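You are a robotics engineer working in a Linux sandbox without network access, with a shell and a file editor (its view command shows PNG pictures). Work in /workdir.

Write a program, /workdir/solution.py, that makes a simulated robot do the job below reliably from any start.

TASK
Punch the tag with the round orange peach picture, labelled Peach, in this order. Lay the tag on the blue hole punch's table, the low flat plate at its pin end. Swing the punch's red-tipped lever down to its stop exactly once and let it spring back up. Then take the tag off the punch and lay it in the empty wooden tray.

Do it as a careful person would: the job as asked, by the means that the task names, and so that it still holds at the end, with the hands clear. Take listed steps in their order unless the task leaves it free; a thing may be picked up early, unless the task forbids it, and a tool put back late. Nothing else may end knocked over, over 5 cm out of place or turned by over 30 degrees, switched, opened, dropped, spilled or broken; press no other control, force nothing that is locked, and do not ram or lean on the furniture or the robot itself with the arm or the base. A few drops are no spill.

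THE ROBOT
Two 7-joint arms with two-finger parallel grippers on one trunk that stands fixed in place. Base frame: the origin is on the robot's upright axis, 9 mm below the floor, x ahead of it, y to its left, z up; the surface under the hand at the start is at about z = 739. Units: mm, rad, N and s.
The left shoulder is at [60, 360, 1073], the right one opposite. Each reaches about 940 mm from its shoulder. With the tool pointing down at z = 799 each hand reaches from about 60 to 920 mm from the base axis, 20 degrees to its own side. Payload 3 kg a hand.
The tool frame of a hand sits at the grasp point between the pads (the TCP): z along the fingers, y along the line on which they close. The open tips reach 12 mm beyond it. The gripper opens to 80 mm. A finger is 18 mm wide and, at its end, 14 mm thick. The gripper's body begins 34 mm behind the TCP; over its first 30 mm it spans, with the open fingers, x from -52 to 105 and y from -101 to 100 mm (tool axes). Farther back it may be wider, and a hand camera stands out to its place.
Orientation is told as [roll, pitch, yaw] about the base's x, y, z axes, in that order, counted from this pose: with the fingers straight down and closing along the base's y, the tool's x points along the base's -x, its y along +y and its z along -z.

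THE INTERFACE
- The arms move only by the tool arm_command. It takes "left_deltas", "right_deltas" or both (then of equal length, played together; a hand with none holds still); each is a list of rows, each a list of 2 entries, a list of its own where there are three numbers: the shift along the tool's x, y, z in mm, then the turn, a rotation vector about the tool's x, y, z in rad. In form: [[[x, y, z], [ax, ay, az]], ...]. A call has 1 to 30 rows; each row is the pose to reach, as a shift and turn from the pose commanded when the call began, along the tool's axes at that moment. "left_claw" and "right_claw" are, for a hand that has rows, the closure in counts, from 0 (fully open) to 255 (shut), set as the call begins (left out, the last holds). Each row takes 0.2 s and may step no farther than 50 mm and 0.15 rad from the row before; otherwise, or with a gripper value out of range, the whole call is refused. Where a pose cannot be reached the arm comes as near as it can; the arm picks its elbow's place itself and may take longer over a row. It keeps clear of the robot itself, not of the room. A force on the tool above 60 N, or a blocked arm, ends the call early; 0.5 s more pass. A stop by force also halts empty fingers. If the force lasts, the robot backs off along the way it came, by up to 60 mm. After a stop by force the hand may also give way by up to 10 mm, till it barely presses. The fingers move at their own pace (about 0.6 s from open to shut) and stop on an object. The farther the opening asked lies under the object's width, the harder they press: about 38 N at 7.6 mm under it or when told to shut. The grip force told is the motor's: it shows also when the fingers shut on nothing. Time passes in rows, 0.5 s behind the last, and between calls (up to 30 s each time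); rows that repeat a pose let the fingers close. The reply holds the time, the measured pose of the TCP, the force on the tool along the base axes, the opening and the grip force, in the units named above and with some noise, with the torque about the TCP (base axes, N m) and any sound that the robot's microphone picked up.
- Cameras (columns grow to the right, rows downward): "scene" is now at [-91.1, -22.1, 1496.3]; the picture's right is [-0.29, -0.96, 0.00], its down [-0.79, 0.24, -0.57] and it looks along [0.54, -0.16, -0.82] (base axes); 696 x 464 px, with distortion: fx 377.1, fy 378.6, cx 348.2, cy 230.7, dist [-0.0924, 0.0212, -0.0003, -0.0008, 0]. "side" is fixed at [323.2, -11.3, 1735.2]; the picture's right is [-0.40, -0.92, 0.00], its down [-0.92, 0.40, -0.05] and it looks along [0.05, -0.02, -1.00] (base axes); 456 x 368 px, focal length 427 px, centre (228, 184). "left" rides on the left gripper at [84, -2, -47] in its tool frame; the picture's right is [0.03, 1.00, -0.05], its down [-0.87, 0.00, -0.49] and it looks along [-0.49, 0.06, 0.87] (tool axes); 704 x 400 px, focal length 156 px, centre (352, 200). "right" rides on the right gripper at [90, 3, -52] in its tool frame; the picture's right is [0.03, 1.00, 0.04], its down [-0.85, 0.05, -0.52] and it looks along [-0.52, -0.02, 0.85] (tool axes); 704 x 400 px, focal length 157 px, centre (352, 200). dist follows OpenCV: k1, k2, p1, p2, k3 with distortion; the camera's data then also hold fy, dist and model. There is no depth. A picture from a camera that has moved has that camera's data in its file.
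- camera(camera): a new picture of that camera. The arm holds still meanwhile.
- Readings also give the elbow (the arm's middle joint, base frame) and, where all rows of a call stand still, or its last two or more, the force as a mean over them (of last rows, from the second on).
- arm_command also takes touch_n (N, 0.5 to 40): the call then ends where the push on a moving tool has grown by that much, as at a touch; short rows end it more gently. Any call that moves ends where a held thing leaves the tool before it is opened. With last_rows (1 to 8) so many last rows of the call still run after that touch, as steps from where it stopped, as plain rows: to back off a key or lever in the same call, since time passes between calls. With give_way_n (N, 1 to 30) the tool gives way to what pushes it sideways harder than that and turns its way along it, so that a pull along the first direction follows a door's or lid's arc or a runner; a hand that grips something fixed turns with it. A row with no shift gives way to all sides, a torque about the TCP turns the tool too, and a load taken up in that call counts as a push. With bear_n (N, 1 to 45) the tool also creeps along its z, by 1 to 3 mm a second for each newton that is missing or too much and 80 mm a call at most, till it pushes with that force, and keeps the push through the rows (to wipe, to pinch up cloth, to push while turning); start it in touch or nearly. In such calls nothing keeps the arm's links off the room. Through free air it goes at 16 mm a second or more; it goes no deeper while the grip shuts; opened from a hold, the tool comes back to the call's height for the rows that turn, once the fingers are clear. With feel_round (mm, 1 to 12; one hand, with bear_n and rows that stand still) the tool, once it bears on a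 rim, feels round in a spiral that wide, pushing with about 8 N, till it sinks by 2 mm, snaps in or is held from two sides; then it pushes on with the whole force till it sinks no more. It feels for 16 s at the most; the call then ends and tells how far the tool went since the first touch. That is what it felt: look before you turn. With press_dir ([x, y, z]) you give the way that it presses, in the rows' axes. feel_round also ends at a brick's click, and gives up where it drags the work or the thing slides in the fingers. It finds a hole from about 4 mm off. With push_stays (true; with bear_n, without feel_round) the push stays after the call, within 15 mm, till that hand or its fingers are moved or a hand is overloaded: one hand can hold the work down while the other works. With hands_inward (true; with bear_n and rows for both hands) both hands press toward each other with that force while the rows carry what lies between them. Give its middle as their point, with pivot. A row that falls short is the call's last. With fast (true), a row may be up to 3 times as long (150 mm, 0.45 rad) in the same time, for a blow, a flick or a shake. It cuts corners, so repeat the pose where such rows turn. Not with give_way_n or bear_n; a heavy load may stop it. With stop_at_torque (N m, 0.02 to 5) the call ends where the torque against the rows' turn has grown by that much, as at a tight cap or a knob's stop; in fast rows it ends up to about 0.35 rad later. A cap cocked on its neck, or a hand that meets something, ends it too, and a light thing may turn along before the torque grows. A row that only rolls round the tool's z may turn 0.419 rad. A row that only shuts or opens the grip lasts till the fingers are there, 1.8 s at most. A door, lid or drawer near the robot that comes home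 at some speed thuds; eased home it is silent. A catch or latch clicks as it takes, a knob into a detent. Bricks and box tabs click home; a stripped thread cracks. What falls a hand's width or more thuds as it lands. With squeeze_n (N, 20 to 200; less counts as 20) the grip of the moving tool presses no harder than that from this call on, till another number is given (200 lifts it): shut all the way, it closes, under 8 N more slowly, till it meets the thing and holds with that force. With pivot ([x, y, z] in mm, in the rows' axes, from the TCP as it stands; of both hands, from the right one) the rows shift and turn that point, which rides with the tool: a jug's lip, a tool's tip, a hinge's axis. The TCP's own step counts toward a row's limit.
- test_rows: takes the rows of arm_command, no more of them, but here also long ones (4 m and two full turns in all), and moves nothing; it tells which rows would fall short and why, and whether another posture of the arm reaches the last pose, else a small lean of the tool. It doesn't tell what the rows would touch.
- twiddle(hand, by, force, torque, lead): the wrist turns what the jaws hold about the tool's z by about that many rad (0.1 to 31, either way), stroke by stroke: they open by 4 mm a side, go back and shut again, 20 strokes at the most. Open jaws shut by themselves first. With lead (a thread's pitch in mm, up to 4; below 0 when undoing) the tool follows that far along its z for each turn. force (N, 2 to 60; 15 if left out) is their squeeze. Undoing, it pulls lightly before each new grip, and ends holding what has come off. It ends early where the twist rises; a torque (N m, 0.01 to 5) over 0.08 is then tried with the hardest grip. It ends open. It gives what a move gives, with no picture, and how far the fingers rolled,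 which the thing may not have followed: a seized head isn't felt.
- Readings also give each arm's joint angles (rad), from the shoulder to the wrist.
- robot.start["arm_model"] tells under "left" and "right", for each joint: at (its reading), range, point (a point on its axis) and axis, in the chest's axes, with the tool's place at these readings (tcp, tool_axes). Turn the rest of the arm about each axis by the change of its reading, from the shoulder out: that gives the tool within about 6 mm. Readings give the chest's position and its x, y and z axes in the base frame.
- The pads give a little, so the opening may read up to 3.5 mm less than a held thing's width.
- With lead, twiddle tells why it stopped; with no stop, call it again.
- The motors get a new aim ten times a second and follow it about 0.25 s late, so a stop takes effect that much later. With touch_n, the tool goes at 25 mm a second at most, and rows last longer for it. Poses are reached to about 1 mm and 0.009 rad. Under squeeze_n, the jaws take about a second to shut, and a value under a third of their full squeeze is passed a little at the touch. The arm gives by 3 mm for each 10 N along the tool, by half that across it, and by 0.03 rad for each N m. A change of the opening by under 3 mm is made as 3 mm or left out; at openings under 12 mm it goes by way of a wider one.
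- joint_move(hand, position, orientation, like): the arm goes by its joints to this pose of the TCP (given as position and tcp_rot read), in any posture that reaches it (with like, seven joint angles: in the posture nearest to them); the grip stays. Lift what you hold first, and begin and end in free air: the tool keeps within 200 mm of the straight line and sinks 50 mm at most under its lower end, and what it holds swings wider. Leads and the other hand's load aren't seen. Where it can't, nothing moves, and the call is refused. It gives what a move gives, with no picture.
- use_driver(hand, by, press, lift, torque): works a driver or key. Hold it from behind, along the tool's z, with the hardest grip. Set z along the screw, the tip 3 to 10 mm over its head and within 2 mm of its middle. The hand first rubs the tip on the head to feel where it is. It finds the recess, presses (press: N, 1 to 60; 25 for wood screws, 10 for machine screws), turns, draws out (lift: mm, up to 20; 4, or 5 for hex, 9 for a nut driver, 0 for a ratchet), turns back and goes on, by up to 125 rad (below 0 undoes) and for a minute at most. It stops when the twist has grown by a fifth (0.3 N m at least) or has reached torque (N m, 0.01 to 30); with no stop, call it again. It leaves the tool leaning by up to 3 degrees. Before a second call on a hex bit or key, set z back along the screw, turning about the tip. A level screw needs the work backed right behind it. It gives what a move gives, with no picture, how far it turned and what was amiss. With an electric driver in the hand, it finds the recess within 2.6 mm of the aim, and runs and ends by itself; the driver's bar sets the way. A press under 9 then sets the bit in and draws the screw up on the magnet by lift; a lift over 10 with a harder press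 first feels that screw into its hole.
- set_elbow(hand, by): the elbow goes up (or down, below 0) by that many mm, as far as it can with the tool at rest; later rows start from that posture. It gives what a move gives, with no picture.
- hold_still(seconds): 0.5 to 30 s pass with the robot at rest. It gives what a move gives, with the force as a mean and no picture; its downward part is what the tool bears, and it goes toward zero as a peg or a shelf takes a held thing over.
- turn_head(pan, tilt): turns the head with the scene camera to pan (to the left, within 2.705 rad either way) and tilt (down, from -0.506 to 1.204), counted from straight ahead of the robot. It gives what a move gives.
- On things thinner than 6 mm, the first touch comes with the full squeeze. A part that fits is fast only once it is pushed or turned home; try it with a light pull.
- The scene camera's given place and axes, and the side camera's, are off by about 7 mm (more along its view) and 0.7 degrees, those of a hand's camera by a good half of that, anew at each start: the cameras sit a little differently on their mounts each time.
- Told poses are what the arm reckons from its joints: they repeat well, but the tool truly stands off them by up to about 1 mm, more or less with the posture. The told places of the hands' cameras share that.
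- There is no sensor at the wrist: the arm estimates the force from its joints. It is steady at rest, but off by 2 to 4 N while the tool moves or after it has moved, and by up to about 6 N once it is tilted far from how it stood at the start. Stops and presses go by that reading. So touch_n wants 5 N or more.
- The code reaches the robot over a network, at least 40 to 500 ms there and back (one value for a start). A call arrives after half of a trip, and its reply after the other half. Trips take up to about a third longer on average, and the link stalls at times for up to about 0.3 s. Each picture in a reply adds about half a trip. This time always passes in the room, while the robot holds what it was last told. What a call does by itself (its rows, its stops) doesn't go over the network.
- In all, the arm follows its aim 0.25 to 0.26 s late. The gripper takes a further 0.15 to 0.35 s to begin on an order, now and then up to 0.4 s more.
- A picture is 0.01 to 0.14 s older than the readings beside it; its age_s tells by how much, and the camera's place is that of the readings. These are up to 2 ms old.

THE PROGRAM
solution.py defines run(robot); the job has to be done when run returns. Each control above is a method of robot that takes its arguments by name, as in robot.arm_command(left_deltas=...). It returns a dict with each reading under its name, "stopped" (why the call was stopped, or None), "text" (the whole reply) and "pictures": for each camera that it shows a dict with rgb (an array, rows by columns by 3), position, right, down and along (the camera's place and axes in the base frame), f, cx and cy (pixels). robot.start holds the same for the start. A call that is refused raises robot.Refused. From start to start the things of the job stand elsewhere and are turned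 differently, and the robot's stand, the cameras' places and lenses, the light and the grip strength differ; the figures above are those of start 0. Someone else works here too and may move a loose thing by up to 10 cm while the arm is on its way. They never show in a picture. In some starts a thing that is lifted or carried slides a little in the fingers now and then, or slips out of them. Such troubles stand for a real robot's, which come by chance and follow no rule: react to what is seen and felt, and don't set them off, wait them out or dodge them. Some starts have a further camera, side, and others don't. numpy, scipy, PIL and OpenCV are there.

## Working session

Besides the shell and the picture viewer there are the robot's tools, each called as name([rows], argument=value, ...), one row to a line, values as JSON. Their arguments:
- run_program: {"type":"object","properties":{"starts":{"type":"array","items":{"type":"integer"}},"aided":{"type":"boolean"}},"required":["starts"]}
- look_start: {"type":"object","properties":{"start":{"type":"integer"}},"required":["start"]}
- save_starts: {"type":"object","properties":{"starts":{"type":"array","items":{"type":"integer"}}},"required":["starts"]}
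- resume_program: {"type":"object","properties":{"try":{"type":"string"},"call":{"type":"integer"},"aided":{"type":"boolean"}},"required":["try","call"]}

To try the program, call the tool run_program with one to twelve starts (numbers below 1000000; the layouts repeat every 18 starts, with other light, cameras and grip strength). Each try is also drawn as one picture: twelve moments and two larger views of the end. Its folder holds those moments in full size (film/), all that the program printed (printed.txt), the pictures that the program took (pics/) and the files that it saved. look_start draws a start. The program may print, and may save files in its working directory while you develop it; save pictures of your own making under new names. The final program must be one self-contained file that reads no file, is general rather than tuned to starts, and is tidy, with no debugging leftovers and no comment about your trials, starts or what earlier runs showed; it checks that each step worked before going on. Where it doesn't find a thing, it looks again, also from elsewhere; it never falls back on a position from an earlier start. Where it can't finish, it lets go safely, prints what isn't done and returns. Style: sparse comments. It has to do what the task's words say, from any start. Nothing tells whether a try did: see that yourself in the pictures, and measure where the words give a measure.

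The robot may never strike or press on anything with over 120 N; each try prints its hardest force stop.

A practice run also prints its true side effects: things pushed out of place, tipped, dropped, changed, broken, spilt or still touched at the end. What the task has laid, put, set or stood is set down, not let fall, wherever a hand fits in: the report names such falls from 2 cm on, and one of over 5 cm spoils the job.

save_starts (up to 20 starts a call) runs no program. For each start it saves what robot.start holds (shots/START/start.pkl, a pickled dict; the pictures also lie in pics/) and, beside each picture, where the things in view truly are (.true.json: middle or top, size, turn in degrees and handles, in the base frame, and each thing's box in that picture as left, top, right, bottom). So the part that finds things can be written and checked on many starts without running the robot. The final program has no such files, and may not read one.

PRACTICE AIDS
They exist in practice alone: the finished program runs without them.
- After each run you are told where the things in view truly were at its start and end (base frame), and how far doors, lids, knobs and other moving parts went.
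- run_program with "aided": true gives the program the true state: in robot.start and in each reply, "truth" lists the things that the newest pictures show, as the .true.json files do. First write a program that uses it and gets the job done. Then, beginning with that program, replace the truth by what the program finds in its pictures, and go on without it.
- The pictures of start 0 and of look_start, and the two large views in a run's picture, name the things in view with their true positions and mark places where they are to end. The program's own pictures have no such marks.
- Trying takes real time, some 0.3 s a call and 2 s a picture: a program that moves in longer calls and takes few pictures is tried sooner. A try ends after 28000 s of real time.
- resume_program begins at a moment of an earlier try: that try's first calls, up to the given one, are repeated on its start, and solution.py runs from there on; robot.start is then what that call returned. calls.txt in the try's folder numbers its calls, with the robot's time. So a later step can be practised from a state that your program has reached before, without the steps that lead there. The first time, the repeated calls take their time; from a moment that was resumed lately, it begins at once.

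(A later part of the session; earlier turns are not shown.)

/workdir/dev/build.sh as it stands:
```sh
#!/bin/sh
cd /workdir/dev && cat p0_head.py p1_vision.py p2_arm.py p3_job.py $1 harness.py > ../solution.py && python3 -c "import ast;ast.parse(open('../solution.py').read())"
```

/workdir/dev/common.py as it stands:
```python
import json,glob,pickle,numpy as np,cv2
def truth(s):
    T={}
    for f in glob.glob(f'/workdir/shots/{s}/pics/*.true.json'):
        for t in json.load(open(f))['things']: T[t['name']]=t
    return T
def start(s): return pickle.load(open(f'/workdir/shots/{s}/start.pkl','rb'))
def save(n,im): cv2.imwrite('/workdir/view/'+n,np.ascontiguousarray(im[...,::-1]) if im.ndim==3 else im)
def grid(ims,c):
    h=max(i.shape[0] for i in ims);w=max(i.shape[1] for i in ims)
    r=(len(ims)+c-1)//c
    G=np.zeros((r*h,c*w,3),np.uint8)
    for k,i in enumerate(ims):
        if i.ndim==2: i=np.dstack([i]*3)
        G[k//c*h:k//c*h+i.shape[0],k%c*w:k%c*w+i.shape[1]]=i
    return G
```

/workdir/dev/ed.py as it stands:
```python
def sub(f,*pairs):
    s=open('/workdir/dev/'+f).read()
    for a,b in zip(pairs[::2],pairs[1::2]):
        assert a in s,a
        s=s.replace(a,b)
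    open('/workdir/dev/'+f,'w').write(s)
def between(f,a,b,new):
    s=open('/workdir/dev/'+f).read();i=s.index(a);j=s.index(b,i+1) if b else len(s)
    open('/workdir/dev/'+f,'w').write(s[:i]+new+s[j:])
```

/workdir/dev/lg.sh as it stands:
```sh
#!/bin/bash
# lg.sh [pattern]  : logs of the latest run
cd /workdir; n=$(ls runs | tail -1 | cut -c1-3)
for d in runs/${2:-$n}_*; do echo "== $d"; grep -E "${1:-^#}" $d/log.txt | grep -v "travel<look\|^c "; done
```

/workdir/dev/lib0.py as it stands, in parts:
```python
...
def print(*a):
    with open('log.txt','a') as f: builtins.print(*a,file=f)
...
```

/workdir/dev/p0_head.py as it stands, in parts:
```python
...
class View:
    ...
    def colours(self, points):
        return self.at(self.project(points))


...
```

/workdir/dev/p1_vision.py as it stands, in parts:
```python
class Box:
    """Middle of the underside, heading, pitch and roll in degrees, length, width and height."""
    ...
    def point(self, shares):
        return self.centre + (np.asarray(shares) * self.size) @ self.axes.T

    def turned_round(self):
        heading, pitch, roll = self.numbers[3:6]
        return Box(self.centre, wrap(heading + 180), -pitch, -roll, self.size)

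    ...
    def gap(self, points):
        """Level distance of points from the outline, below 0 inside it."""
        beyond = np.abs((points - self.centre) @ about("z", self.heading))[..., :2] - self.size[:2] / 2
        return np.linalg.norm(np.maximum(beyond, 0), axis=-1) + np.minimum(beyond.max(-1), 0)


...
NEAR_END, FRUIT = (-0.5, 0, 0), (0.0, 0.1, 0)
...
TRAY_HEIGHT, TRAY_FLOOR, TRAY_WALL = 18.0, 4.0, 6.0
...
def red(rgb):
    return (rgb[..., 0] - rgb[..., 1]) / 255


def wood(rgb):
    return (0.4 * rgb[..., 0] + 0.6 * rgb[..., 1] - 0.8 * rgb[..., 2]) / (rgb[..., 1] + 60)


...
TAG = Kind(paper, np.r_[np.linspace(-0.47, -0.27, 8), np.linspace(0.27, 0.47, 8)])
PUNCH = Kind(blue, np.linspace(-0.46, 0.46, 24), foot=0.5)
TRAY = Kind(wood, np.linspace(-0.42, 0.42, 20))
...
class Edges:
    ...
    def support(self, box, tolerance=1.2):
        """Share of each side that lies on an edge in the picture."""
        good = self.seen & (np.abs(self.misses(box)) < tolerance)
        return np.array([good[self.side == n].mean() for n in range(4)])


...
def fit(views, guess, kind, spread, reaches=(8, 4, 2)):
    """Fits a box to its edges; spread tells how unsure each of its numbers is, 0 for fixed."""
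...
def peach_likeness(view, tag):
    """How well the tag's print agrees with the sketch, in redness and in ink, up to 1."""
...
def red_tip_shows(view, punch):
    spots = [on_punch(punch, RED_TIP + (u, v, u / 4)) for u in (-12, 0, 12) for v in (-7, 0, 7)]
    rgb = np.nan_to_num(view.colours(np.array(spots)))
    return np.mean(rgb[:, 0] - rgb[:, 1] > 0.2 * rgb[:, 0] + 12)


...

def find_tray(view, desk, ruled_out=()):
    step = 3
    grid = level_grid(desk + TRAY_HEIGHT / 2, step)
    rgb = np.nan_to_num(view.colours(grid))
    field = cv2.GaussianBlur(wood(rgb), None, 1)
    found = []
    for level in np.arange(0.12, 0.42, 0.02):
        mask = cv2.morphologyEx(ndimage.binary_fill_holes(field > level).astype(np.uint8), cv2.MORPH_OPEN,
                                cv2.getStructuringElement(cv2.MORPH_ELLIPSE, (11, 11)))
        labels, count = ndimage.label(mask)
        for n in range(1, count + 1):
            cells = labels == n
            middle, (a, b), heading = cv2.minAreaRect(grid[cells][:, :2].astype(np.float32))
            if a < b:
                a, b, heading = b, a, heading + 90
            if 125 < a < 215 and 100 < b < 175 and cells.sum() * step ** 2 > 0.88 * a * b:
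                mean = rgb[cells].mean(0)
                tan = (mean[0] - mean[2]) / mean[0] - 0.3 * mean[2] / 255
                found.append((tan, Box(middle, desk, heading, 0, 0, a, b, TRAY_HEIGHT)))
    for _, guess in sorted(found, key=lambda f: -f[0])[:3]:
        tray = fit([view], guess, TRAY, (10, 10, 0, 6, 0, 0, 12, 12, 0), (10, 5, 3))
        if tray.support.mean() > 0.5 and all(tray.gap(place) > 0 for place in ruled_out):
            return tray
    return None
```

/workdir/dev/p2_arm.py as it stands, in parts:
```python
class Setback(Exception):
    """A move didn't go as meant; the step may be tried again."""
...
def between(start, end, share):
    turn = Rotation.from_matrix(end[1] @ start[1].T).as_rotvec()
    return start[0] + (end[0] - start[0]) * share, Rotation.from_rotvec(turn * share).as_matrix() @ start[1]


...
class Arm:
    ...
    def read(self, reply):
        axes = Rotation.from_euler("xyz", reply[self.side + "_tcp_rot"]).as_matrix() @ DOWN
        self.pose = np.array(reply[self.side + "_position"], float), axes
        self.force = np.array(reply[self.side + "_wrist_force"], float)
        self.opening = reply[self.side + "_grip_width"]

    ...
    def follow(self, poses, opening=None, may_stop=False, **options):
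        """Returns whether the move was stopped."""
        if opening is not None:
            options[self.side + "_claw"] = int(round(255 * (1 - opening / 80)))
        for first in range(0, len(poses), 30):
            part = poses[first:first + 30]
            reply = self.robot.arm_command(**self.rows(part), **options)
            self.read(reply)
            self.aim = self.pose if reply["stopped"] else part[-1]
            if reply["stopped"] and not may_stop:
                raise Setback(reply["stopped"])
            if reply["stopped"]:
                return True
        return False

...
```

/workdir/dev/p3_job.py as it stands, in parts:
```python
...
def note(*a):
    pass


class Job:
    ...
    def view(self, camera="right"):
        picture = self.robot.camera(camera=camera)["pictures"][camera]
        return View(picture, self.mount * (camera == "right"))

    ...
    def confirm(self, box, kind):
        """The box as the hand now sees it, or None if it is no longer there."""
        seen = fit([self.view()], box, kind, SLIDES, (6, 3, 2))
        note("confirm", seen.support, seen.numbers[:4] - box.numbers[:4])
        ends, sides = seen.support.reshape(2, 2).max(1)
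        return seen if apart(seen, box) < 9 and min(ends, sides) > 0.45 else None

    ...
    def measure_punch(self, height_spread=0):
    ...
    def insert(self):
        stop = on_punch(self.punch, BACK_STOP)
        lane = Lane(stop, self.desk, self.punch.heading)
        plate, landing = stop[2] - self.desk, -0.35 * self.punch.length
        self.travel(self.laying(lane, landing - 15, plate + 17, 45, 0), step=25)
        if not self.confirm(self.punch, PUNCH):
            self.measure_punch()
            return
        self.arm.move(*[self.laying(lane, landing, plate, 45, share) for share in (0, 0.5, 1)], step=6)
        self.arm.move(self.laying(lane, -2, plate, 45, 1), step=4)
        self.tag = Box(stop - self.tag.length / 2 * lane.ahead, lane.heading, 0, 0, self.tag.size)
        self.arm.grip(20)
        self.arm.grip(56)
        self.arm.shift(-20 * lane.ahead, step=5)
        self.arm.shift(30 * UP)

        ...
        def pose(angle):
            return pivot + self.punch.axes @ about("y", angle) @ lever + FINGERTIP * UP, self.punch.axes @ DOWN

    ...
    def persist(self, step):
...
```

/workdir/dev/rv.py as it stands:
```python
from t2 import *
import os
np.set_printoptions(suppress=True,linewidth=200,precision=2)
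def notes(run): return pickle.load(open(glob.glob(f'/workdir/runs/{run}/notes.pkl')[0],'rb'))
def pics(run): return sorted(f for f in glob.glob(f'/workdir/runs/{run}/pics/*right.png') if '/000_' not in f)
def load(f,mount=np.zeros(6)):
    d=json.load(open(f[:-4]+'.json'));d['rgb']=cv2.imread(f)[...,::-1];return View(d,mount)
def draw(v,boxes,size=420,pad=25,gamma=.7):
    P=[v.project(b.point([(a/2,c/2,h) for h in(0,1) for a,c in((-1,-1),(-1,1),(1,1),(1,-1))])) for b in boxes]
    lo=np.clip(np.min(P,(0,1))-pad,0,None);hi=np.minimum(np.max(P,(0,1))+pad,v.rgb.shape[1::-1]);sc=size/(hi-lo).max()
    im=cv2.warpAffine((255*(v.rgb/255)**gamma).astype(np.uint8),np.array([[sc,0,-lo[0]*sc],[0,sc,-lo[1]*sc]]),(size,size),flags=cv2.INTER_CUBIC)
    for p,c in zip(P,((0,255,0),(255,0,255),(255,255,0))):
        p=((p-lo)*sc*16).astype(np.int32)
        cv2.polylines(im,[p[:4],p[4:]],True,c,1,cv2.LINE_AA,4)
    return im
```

run_program(starts=[1], aided=true)

```text
start 1: the program ran to its end; ended at 225 s after 149 calls; force stops 0; side effects: none; picture: runs/017_start1/film.png
truly, at the start (base frame, mm): peach tag middle [465.0, 244.0, 741.0], its own corners [[411.0, 268.0, 741.0], [418.0, 209.0, 741.0], [519.0, 220.0, 741.0], [512.0, 280.0, 741.0]], 100% lying open; tag punch's table top [437.0, 78.0, 732.0], turned -88.0 degrees; tag punch lever middle [526.0, 82.0, 784.0], turned to -0.0 degrees (shut 0.0, open 21.0); wooden tag tray middle [468.0, -66.0, 729.0], turned 147.0 degrees; cream ribbon reel middle [465.0, 244.0, 730.0], turned -88.0 degrees; muslin strip middle [613.0, 220.0, 720.0], its own corners [[556.0, 249.0, 720.0], [554.0, 201.0, 720.0], [671.0, 191.0, 720.0], [672.0, 240.0, 720.0]], 100% lying open; tag punch middle [504.0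, 81.0, 746.0], turned -88.0 degrees; journal page middle [624.0, 367.0, 720.0], its own corners [[548.0, 411.0, 720.0], [558.0, 310.0, 720.0], [701.0, 323.0, 720.0], [691.0, 425.0, 720.0]], 100% lying open; plum tag middle [627.0, -51.0, 720.0], its own corners [[576.0, -21.0, 720.0], [576.0, -81.0, 720.0], [677.0, -82.0, 720.0], [678.0, -22.0, 720.0]], 100% lying open; lemon tag middle [620.0, 29.0, 720.0], its own corners [[565.0, 51.0, 720.0], [574.0, -8.0, 720.0], [674.0, 7.0, 720.0], [665.0, 66.0, 720.0]], 100% lying open; apple tag middle [620.0, 109.0, 720.0], its own corners [[569.0, 139.0, 720.0], [569.0, 79.0, 720.0], [671.0, 80.0, 720.0], [670.0, 140.0, 720.0]], 100% lying open; thread tension dial middle [659.0, -414.0, 950.0], turned to 90.0 degrees (shut 0.0, open 180.0); needle bar middle [691.0, -360.0, 857.0], slid to 0.0 (shut -1.0, open 21.0); bobbin cover middle [633.0, -363.0, 796.0], slid to 0.0 (shut 0.0, open 35.0); accessory drawer middle [679.0, -297.0, 759.0], slid to 0.0 (shut 0.0, open 54.0); pear picture middle [745.0, 227.0, 720.0], its own corners [[697.0, 257.0, 720.0], [696.0, 199.0, 720.0], [792.0, 197.0, 720.0], [794.0, 255.0, 720.0]], 100% lying open
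truly, at the end (base frame, mm): peach tag middle [473.0, -78.0, 724.0], its own corners [[449.0, -25.0, 726.0], [415.0, -74.0, 727.0], [498.0, -132.0, 724.0], [532.0, -83.0, 724.0]], 100% lying open; tag punch's table top [437.0, 78.0, 732.0], turned -88.0 degrees; tag punch lever middle [526.0, 82.0, 784.0], turned to -0.0 degrees (shut 0.0, open 21.0); wooden tag tray middle [468.0, -66.0, 729.0], turned 147.0 degrees; tag punch middle [504.0, 81.0, 746.0], turned -88.0 degrees; plum tag middle [627.0, -51.0, 720.0], its own corners [[576.0, -21.0, 720.0], [576.0, -81.0, 720.0], [677.0, -82.0, 720.0], [678.0, -22.0, 720.0]], 100% lying open; lemon tag middle [620.0, 29.0, 720.0], its own corners [[565.0, 51.0, 720.0], [574.0, -8.0, 720.0], [674.0, 7.0, 720.0], [665.0, 66.0, 720.0]], 100% lying open; apple tag middle [620.0, 109.0, 720.0], its own corners [[569.0, 139.0, 720.0], [569.0, 79.0, 720.0], [671.0, 80.0, 720.0], [670.0, 140.0, 720.0]], 100% lying open; cream ribbon reel middle [470.0, 246.0, 730.0], turned -91.0 degrees; muslin strip middle [613.0, 220.0, 720.0], its own corners [[556.0, 249.0, 720.0], [554.0, 201.0, 720.0], [671.0, 191.0, 720.0], [672.0, 240.0, 720.0]], 100% lying open; brown backing card middle [753.0, -25.0, 720.0], its own corners [[697.0, 10.0, 720.0], [697.0, -58.0, 720.0], [808.0, -59.0, 720.0], [809.0, 9.0, 720.0]], 100% lying open; accessory drawer middle [679.0, -297.0, 759.0], slid to 0.0 (shut 0.0, open 54.0); beige backing card middle [749.0, 62.0, 720.0], its own corners [[691.0, 92.0, 720.0], [696.0, 24.0, 720.0], [807.0, 33.0, 720.0], [802.0, 101.0, 720.0]], 100% lying open; bobbin cover middle [633.0, -363.0, 796.0], slid to 0.0 (shut 0.0, open 35.0); cherry picture middle [748.0, 150.0, 720.0], its own corners [[696.0, 172.0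, 720.0], [704.0, 115.0, 720.0], [800.0, 127.0, 720.0], [792.0, 185.0, 720.0]], 100% lying open; needle bar middle [691.0, -360.0, 857.0], slid to 0.0 (shut -1.0, open 21.0)
truly, parts that move: tag punch lever turns from 0 (shut) to 21 (open) degrees: -0 at the start, -0 to 21 on the way, -0 at the end; thread tension dial turns from 0 (shut) to 180 (open) degrees: 90 at the start, 90 to 90 on the way, 90 at the end; needle bar slides from -1 (shut) to 21 (open) mm: 0 at the start, 0 to 0 on the way, 0 at the end; bobbin cover slides from 0 (shut) to 35 (open) mm: 0 at the start, 0 to 0 on the way, 0 at the end; accessory drawer slides from 0 (shut) to 54 (open) mm: 0 at the start, 0 to 0 on the way, 0 at the end; presser foot slides from 0 (shut) to 9 (open) mm: 6 at the start, 6 to 6 on the way, 6 at the end; presser foot lever turns from 0 (shut) to 70 (open) degrees: 70 at the start, 70 to 70 on the way, 70 at the end; punch pin slides from 0 (shut) to 5 (open) mm: -0 at the start, -0 to -0 on the way, -0 at the end
```

```bash
cd /workdir && dev/lg.sh '^#|Error|m [0-9]+ (scoop|carry|lay_down|draw|insert|swing)' | cut -c1-170
```

```text
== runs/017_start1
# 23 glow 0.16 1.69 [0.11 0.3 ]
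# 23 calib 5 [ 0.   -0.    0.01  0.51 -3.1  -5.37] 0.98
# 31 punch [1.   0.62 0.88 0.44]
# 31 survey punch err [-3.5 -1.   1.5  0.9 -4.3] tray err [-4.1 -2.1 -2.2  0.3 11.3] desk err 1.5
# 39 measure True 1.00 [0.84 0.84 0.85 0.85] [-0.12  0.63  0.04 -0.57  1.45 -1.69]
# 39 located tag err [-0.5 -0.4  0.2 -0.2  0.6] desk err 1.5 [-0.2   0.93] [-37.71 168.46   3.34]
# 45 touch True -2.08
# 46 confirm [1.   0.75 1.   0.94] [ 0.14  0.19  0.   -0.1 ]
# 46 under tag err [-0.3 -0.2  0.2 -0.3  0.6] desk err -0.6
m 47 scoop<pick_up [434. 240. 754.] q  w 46.2 F [-2.  0.  0.] depth 13.8 x -0,-0 y 21,-56 z 21,21,21 
m 48 scoop<pick_up [434. 240. 754.] q  w 5.6 F [-1.  0.  0.] depth 11.8 x -0,0 y 3,-66 z 32,23,21 
m 49 scoop<pick_up [434. 240. 764.] q  w 5.6 F [ 0. -1. -2.] depth 12.4 x -0,0 y 3,-49 z 43,27,14 
m 50 scoop<pick_up [434. 241. 764.] q  w 1.7 F [ 0. -1. -2.] depth 12.4 x -1,1 y 1,-51 z 44,26,18 
m 51 carry<scoop [430. 240. 838.] q  w 1.7 F [-0.  2.  0.] depth 11.8 x 0,0 y 0,-13 z 118,87,56 
# 55 confirm [0.92 0.79 0.88 0.21] [ 1.64  0.01  0.   -0.6 ]
m 56 insert<lay_on_punch [338.  71. 762.] q  w 1.7 F [ 1. -0. -1.] depth 12.5 x -0,1 y 1,-45 z 42,22,12 
m 57 insert<lay_on_punch [391.  74. 762.] q  w 1.7 F [-1.  0. -0.] depth 12.1 x 0,0 y 0,-46 z 42,22,12 
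m 58 insert<lay_on_punch [391.  74. 762.] q  w 19.5 F [-1.  0. -0.] depth 8.5 x 0,0 y 9,-46 z 33,20,12 
m 59 insert<lay_on_punch [391.  74. 762.] q  w 55.4 F [-1.  0. -0.] depth -2.9 x 0,0 y 25,-46 z 14,12,12 
m 60 insert<lay_on_punch [370.  74. 763.] q  w 55.4 F [ 0.  1. -1.] depth -17.9 x 1,1 y 11,-60 z 14,12,12 
m 61 insert<lay_on_punch [371.  73. 792.] q  w 55.4 F [ 0.  0. -1.] depth -38.0 x 0,0 y 32,-39 z 14,12,12 
# 69 measure False 0.70 [0.63 0.53 0.69 0.57] [ 2.97  1.29 -1.94 -2.9   3.52 -6.68]
# 69 located tag err [-0.4 -1.1 -0.1 -1.3  0.1] desk err -0.6 [0.77 0.63] [1.15 2.46 1.39]
# 73 confirm [0.   0.25 0.88 0.92] [ 4.39  1.07  0.   -0.55]
# 74 confirm [0.   0.5  0.12 0.44] [-0.62  1.39  0.    0.6 ]
m 75 swing_lever<punch_once [556.  83. 815.] q  w 0.0 F [-1. -0.  0.] depth -69.7 x 172,70 y -0,-0 z 14,12,12 
m 76 swing_lever<punch_once [560.  83. 803.] q  w 0.0 F [-1. -1.  2.] depth -57.9 x 176,74 y -1,-1 z 14,12,12 lever 4 
m 77 swing_lever<punch_once [560.  84. 801.] q  w 0.0 F [-1. -1.  1.] depth -55.3 x 177,75 y -1,-1 z 14,12,12 lever 5 
m 78 swing_lever<punch_once [561.  83. 798.] q  w 0.0 F [-1. -0.  2.] depth -52.5 x 178,76 y -1,-1 z 14,12,12 lever 7 
m 79 swing_lever<punch_once [562.  83. 795.] q  w 0.0 F [ 0. -0.  2.] depth -49.8 x 178,76 y -1,-1 z 14,12,12 lever 8 
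m 80 swing_lever<punch_once [562.  84. 793.] q  w 0.0 F [ 0. -1.  3.] depth -47.4 x 178,76 y -1,-1 z 14,12,12 lever 9 
m 81 swing_lever<punch_once [562.  84. 791.] q  w 0.0 F [-2. -3.  5.] depth -45.9 x 179,77 y -1,-1 z 14,12,12 lever 10 
m 82 swing_lever<punch_once [562.  84. 789.] q  w 0.0 F [-2. -3.  7.] depth -43.8 x 179,77 y -1,-1 z 14,12,12 lever 11 
m 83 swing_lever<punch_once [562.  84. 788.] q  w 0.0 F [-3. -4. 10.] depth -41.6 x 179,77 y -1,-1 z 14,12,12 lever 12 
m 84 swing_lever<punch_once [562.  84. 786.] q  w 0.0 F [-4. -5. 11.] depth -40.4 x 179,77 y -1,-1 z 14,12,12 lever 12 
m 85 swing_lever<punch_once [563.  84. 784.] q  w 0.0 F [-4. -6. 14.] depth -38.1 x 179,77 y -1,-1 z 14,12,12 lever 13 
m 86 swing_lever<punch_once [562.  84. 783.] q  w 0.0 F [-4. -6. 16.] depth -37.3 x 179,77 y -1,-1 z 14,12,12 lever 14 
m 87 swing_lever<punch_once [562.  84. 774.] q  w 0.0 F [-0. -1.  3.] depth -28.4 x 179,77 y -1,-1 z 14,12,12 lever 20  heard: thud
m 88 swing_lever<punch_once [562.  84. 771.] q  w 0.0 F [-1. -2.  5.] depth -26.1 x 179,77 y -1,-1 z 14,12,12 lever 21 
m 89 swing_lever<punch_once [562.  84. 771.] q  w 0.0 F [-3. -4. 10.] depth -26.3 x 179,77 y -1,-1 z 14,12,12 lever 21 
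m 90 swing_lever<punch_once [562.  84. 771.] q  w 0.0 F [-5. -6. 16.] depth -26.2 x 179,77 y -1,-1 z 14,12,12 lever 21 
# 90 lever 24.00 20.01 [-4.6 -5.6 16.5]
m 91 swing_lever<punch_once [553.  83. 822.] q  w 0.0 F [ 0. -0. -0.] depth -77.2 x 170,68 y -0,-0 z 14,12,12 
m 92 swing_lever<punch_once [553.  83. 863.] q  w 0.0 F [ 0. -0. -1.] depth -117.6 x 169,67 y -1,-1 z 14,12,12 
# 104 tray punch err [-3.5 -1.  -0.6  0.9 -4.3] tray err [-5.7 -8.3 -0.6 -0.   3.5] desk err -0.6 [0.9  0.9  1.   0.03] [158.47 154.12  19.64]
# 112 measure False 0.67 [0.65 0.55 0.69 0.57] [ 2.25  0.74 -0.99 -3.28  4.32 -4.1 ]
# 112 located tag err [-0.  -1.   0.4 -1.2  0.1] desk err -0.6 [1.13 0.01] [0.81 2.29 1.27]
# 118 touch True 0.09
# 119 confirm [1.   0.44 0.88 0.38] [ 0.04 -0.31  0.    1.84]
# 119 under tag err [ 0.  -1.3  0.4  0.7  0.1] desk err -0.5
m 120 draw_out<pick_up [393.  72. 746.] q  w 28.1 F [ 0. -0.  0.] depth 5.7 x -2,-1 y 13,-69 z 14,12,12 
m 121 draw_out<pick_up [396.  73. 762.] q  w 28.1 F [-0.  0. -1.] depth 7.3 x -5,-2 y 13,-47 z 29,18,12 
m 122 draw_out<pick_up [396.  73. 762.] q  w 1.7 F [-0.  0. -0.] depth 13.0 x -4,-1 y -0,-47 z 42,21,12 
m 123 carry<draw_out [311.  67. 828.] q  w 1.7 F [ 0. -0. -1.] depth 13.1 x -4,-3 y -0,-9 z 108,75,42 
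# 124 approach -33.02 0 45
# 128 confirm [0.2 0.9 0.9 0. ] [ 0.65 -1.14  0.    0.37]
m 129 lay_down<lay_in_tray [425. -50. 762.] q  w 1.7 F [1. 1. 1.] depth 12.5 x -5,-2 y 0,-38 z 42,19,4 
m 130 lay_down<lay_in_tray [425. -50. 763.] q  w 15.5 F [1. 1. 1.] depth -17.2 x -4,-1 y 22,-48 z 6,4,4 
m 131 lay_down<lay_in_tray [425. -50. 763.] q  w 27.7 F [1. 1. 1.] depth -17.2 x -4,-1 y 22,-48 z 6,4,4 
m 132 lay_down<lay_in_tray [419. -46. 762.] q  w 27.7 F [ 2.  0. -0.] depth -22.5 x -4,-1 y 16,-54 z 6,4,4 
m 133 lay_down<lay_in_tray [420. -46. 842.] q  w 27.7 F [ 2.  1. -1.] depth -78.9 x -4,-1 y 73,2 z 6,4,4 
# 141 tray punch err [-3.5 -1.  -0.5  0.9 -4.3] tray err [-0.6 -0.7 -0.5  0.   2.2] desk err -0.5 [1.   1.   1.   0.97] [157.22 133.54  21.39]
# 149 measure True 0.30 [0.7  0.5  0.83 0.81] [ 2.35  3.69 -7.58 -0.5   4.18  0.84]
# 149 located tag err [-0.1  0.2 -1.9 -0.7  1. ] desk err -0.5 [-1.2  -1.48] [-19.11 188.64  38.56]
```

View /workdir/runs/017_start1/film.png

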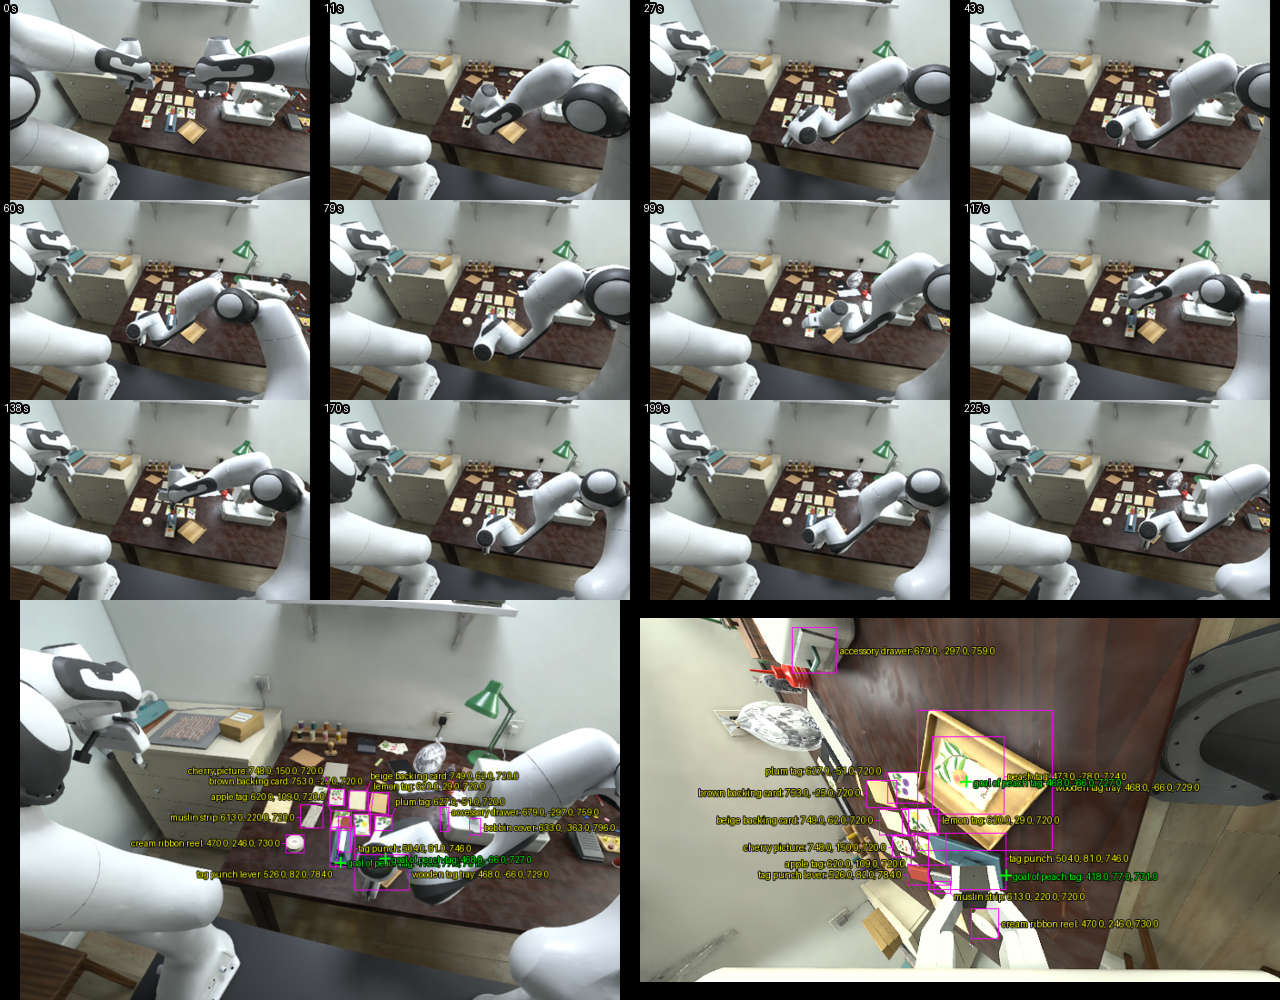

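```bash
cd /workdir/dev && cat t2.py | head -30; ls ../runs/017_start1/pics | grep png | tr '\n' ' '; grep '^c' ../runs/017_start1/log.txt | tr '\n' ';'
```

```text
from common import *
import time,sys
exec(open('p0_head.py').read()+open('p1_vision.py').read())
def tb(t):
    c=np.array(t['peach tag']['own_corners']);z=t['wooden tag tray']['foot_top_z'][0]
    d=(c[2]+c[3]-c[0]-c[1])/2
    tag=Box(c.mean(0),bearing(d),0,0,np.linalg.norm(d),np.linalg.norm(c[0]+c[3]-c[1]-c[2])/2,0)
    p=t["tag punch's table"];k=p['size'][1]/103;h=p['yaw']+90
    pu=Box((p['top']+about('z',h)@[66.3*k,0,0])[:2],z,h,0,0,PUNCH_SIZE*k)
    r=t['wooden tag tray'];tr=Box(r['centre'][:2],z,r['yaw'],0,0,r['size'])
    return tag,pu,tr,z
def err(a,b,per=180):
    if a is None: return '   -   '
    return '%3.0f/%3.0f'%(np.linalg.norm((a.centre-b.centre)[:2]),wrap(a.heading-b.heading,per))
if __name__=='__main__':
  for s in eval(sys.argv[1]):
    t=truth(s%18);d=start(s);tag,pu,tr,z=tb(t);t0=time.time()
    V=[View(d['pictures'][k]) for k in('scene','left','right')]
    hz=min(d['left_position'][2],d['right_position'][2])
    zz=desk_height(V,hz-450,hz-170)
    print('%2d dz%4.0f'%(s,zz-z),'tag',*[err(find_tag(v,zz+20),tag) for v in V],'| pu',*[err(find_punch(v,zz),pu,360) for v in V],'| tr',*[err(find_tray(v,zz),tr) for v in V],'%.0fs'%(time.time()-t0),flush=True)
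def note(*a): print(*a)
000_left.png 000_right.png 000_scene.png 000_side.png 004_scene.png 008_right.png 014_right.png 019_right.png 024_right.png 029_right.png 034_right.png 038_right.png 044_right.png 049_right.png 057_right.png 069_right.png 082_right.png 087_right.png 092_right.png 093_right.png 119_right.png 124_right.png 128_right.png 133_right.png 137_right.png 145_right.png 156_right.png 166_right.png 171_right.png 175_right.png 180_right.png c 3 view<overviews scene;c 7 view<look right;c 11 view<look right;c 15 view<look right;c 19 view<look right;c 23 view<look right;c 27 view<look right;c 31 view<look right;c 35 view<look right;c 39 view<look right;c 46 view<confirm right;c 55 view<confirm right;c 65 view<look right;c 69 view<look right;c 73 view<confirm right;c 74 view<confirm right;c 96 view<look right;c 100 view<look right;c 104 view<look right;c 108 view<look right;c 112 view<look right;c 119 view<confirm right;c 128 view<confirm right;c 137 view<look right;c 141 view<look right;c 145 view<look right;c 149 view<look right;
```

```bash
cd /workdir/dev && python3 - <<'E'
from rv import *
N=notes('017*');P=pics('017*')
n=[x for x in N if x[0]=='tray'][0][2]
ims=[draw(load(f'../runs/017_start1/pics/{k}_right.png',n['mount']),[Box(n['tray'])]) for k in('124','128')]
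ims+=[draw(load(f'../runs/017_start1/pics/{k}_right.png',n['mount']),[Box(n['punch'])]) for k in('034','038')]
cv2.imwrite('../view/a.png',np.vstack([np.hstack(ims[:2]),np.hstack(ims[2:])])[...,::-1])
E
```

```text
(no output)
```

View /workdir/view/a.png

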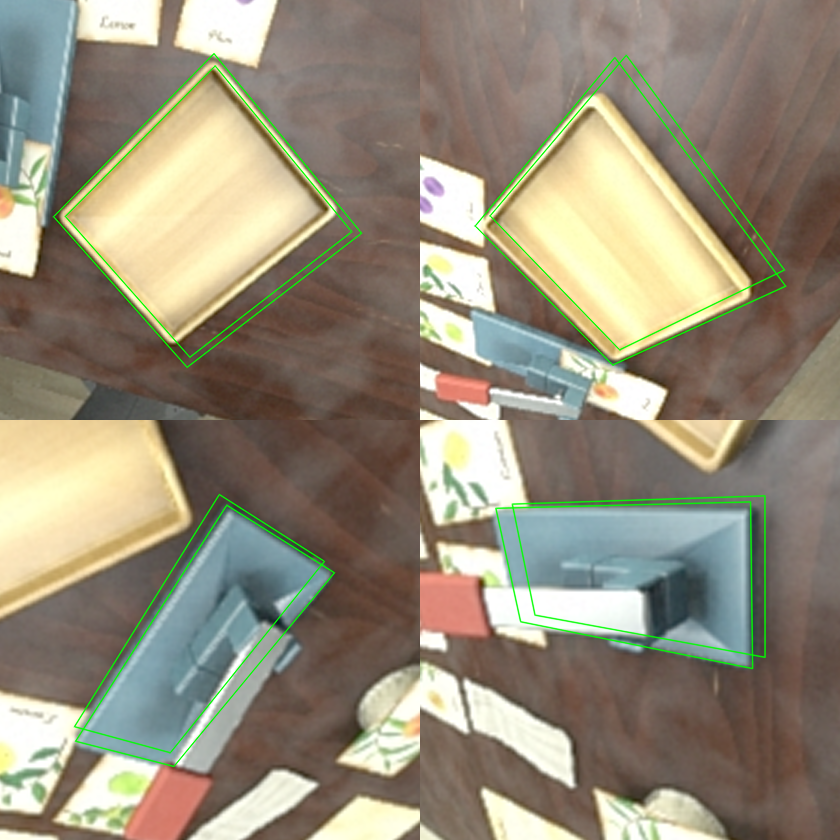

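```bash
cd /workdir/dev && python3 - <<'E'
from rv import *
N=notes('017*');n=[x for x in N if x[0]=='tray'][0][2]
v=load('../runs/017_start1/pics/124_right.png',n['mount'])
src=open('p1_vision.py').read();src=src[src.index('def find_tray'):]
src=src.replace("[:3]:",":").replace("        if tray.support.mean()","        print(round(_,3),guess.numbers,tray.size,tray.support)\n        if 0 and tray.support.mean()")
exec(src);find_tray(v,n['desk'])
w=wood(v.rgb);cv2.imwrite('../view/a.png',np.vstack([v.rgb[...,::-1],np.repeat(np.clip(w*500,0,255)[...,None],3,2)]))
E
```

```text
0.231 [463.08 -70.88 719.42 146.31   0.     0.   169.74 157.26  18.  ] [159.22 155.03  18.  ] [0.9  0.9  1.   0.05]
0.227 [465.9  -66.59 719.42 146.82   0.     0.   167.36 146.41  18.  ] [159.28 136.39  18.  ] [1. 1. 1. 1.]
0.225 [466.13 -66.13 719.42 146.89   0.     0.   165.63 144.    18.  ] [159.29 136.4   18.  ] [1. 1. 1. 1.]
0.222 [466.62 -65.17 719.42 147.53   0.     0.   162.9  141.51  18.  ] [159.29 136.37  18.  ] [1. 1. 1. 1.]
0.22 [466.56 -65.26 719.42 147.53   0.     0.   161.52 139.89  18.  ] [159.29 136.39  18.  ] [1. 1. 1. 1.]
0.219 [466.48 -64.88 719.42 146.98   0.     0.   159.72 138.22  18.  ] [159.27 136.35  18.  ] [1. 1. 1. 1.]
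0.219 [467.05 -64.49 719.42 147.53   0.     0.   157.84 136.67  18.  ] [159.24 136.33  18.  ] [1. 1. 1. 1.][ WARN:0@0.461] global loadsave.cpp:1063 imwrite_ Unsupported depth image for selected encoder is fallbacked to CV_8U.
```

View /workdir/view/a.png

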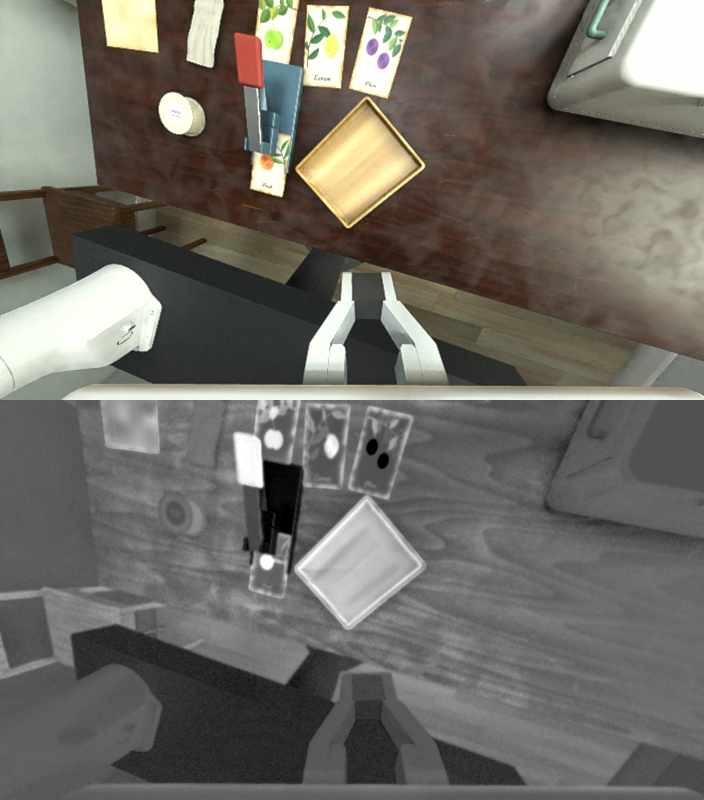

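```bash
cd /workdir/dev && python3 - <<'E'
from ed import *
between('p1_vision.py','''                mean = rgb[cells].mean(0)''',None,'''                tray = fit([view], Box(middle, desk, heading, 0, 0, a, b, TRAY_HEIGHT), TRAY,
                           (10, 10, 0, 6, 0, 0, 12, 12, 0), (10, 5, 3))
                r, _, b = rgb[cells].mean(0)
                if tray.support.mean() > 0.5 and all(tray.gap(place) > 0 for place in ruled_out):
                    found.append(((r - b) / r - 0.3 * b / 255 + 0.1 * tray.support.mean(), tray))
    return max(found, key=lambda f: f[0])[1] if found else None
''')
sub('p1_vision.py','''middle, (a, b), heading = cv2''','''middle, (length, width), heading = cv2''',
'''            if a < b:
                a, b, heading = b, a, heading + 90
            if 125 < a < 215 and 100 < b < 175 and cells.sum() * step ** 2 > 0.88 * a * b:''',
'''            if length < width:
                length, width, heading = width, length, heading + 90
            if 125 < length < 215 and 100 < width < 175 and cells.sum() * step ** 2 > 0.88 * length * width:''',
'0, 0, a, b, TRAY_HEIGHT','0, 0, length, width, TRAY_HEIGHT')
sub('p2_arm.py','''            self.aim = self.pose if reply["stopped"] else part[-1]
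            if reply["stopped"] and not may_stop:
                raise Setback(reply["stopped"])
            if reply["stopped"]:
                return True
''','''            short = np.linalg.norm(self.pose[0] - part[-1][0]) > 6 + 0.4 * np.linalg.norm(self.force)
            self.aim = self.pose if reply["stopped"] or short else part[-1]
            if reply["stopped"] or short:
                if may_stop:
                    return True
                raise Setback(reply["stopped"] or "the arm fell short")
''')
sub('p3_job.py','''        self.confirm(self.punch, PUNCH)
        self.confirm(self.tag, TAG)
''','''        view = self.view()
        note("hover", red_tip_shows(view, self.punch), peach_likeness(view, self.tag), red(view.colours(self.tag.point(FRUIT))), red(view.colours(self.tag.turned_round().point(FRUIT))))
        if red_tip_shows(view, self.punch) < 0.5:
            self.measure_punch()
            self.persist(self.lay_on_punch)
            raise Setback("the punch has moved")
''')
E
./build.sh; python3 t2.py 'range(0,18)' | cut -c1-120
```

```text
 0 dz  -5 tag  35/  0   3/  0  13/ -0 | pu  24/  1   6/  0   5/  1 | tr  14/  0    -      7/ -0 2s
 1 dz  -2 tag  22/ -0   6/ -0  17/  0 | pu  16/  1   4/  0   3/  2 | tr  10/  0   2/  1   5/  1 2s
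 2 dz   6 tag  25/  0   6/ -1  24/ -0 | pu  15/  1   7/ -1   8/  1 | tr  13/  1   5/ -1   1/ -0 2s
 3 dz   4 tag  10/  0   7/  0  21/  0 | pu   5/  0   5/ -0   5/  1 | tr   6/ -0   3/  0   2/  0 2s
 4 dz   4 tag  12/  1   6/  0  24/  0 | pu   9/  1   2/ -0   8/  1 | tr  18/  1    -    640/-67 2s
 5 dz  -1 tag  27/ -0   6/  0  20/ -0 | pu  18/  0   7/  1   2/  1 | tr  13/ -0    -      3/ -0 2s
 6 dz   1 tag  24/  0   5/  0  24/ -0 | pu  12/  1   2/  1   2/  1 | tr   9/ -1    -      2/ -1 2s
 7 dz   5 tag  37/  1   2/  0  24/  1 | pu  18/  1   5/  0  10/  1 | tr   5/  1    -      7/ -0 2s
 8 dz  -6 tag   6/  1   6/  0    -    | pu  18/  1   7/  1   6/  1 | tr  28/  1 661/ 36   7/ -0 3s
 9 dz  12 tag  20/  0  17/ -0  42/  1 | pu   7/  0    -     15/  1 | tr   3/  0   5/ -0 453/-57 3s
10 dz  -6 tag   8/  0   4/  0    -    | pu   8/  1   3/  0    -    | tr  16/  1   3/  1    -    2s
11 dz  -3 tag   4/ -0  11/ -0  19/  0 | pu   5/ -0  12/ -0   6/  1 | tr   7/ -1 635/-13 615/-13 2s
12 dz   2 tag  21/ -0   9/ -0   5/ -0 | pu  12/ -1    -      3/  0 | tr   5/ -0 586/ 14  18/ 90 3s
13 dz   3 tag   8/ -0   3/  0  24/ -0 | pu   6/ -0    -     10/  1 | tr  11/ -1    -      6/ -0 3s
14 dz   2 tag  11/  1   9/  0  20/ -0 | pu   6/  1   4/  0   5/  0 | tr   7/  1   3/  1   3/  0 2s
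15 dz   4 tag  29/  0   9/  0  11/ -0 | pu  19/ -0   3/ -1   2/ -0 | tr  16/  0   6/  0   6/ -0 2s
16 dz   9 tag  49/ -0   3/ -0  31/  0 | pu  37/ -1   4/ -1   9/  0 | tr  26/  0    -       -    2s
17 dz   3 tag  19/  0   1/ -0  30/  0 | pu  11/  1   5/  0   6/  1 | tr  22/ -1    -      3/ -0 2s
```

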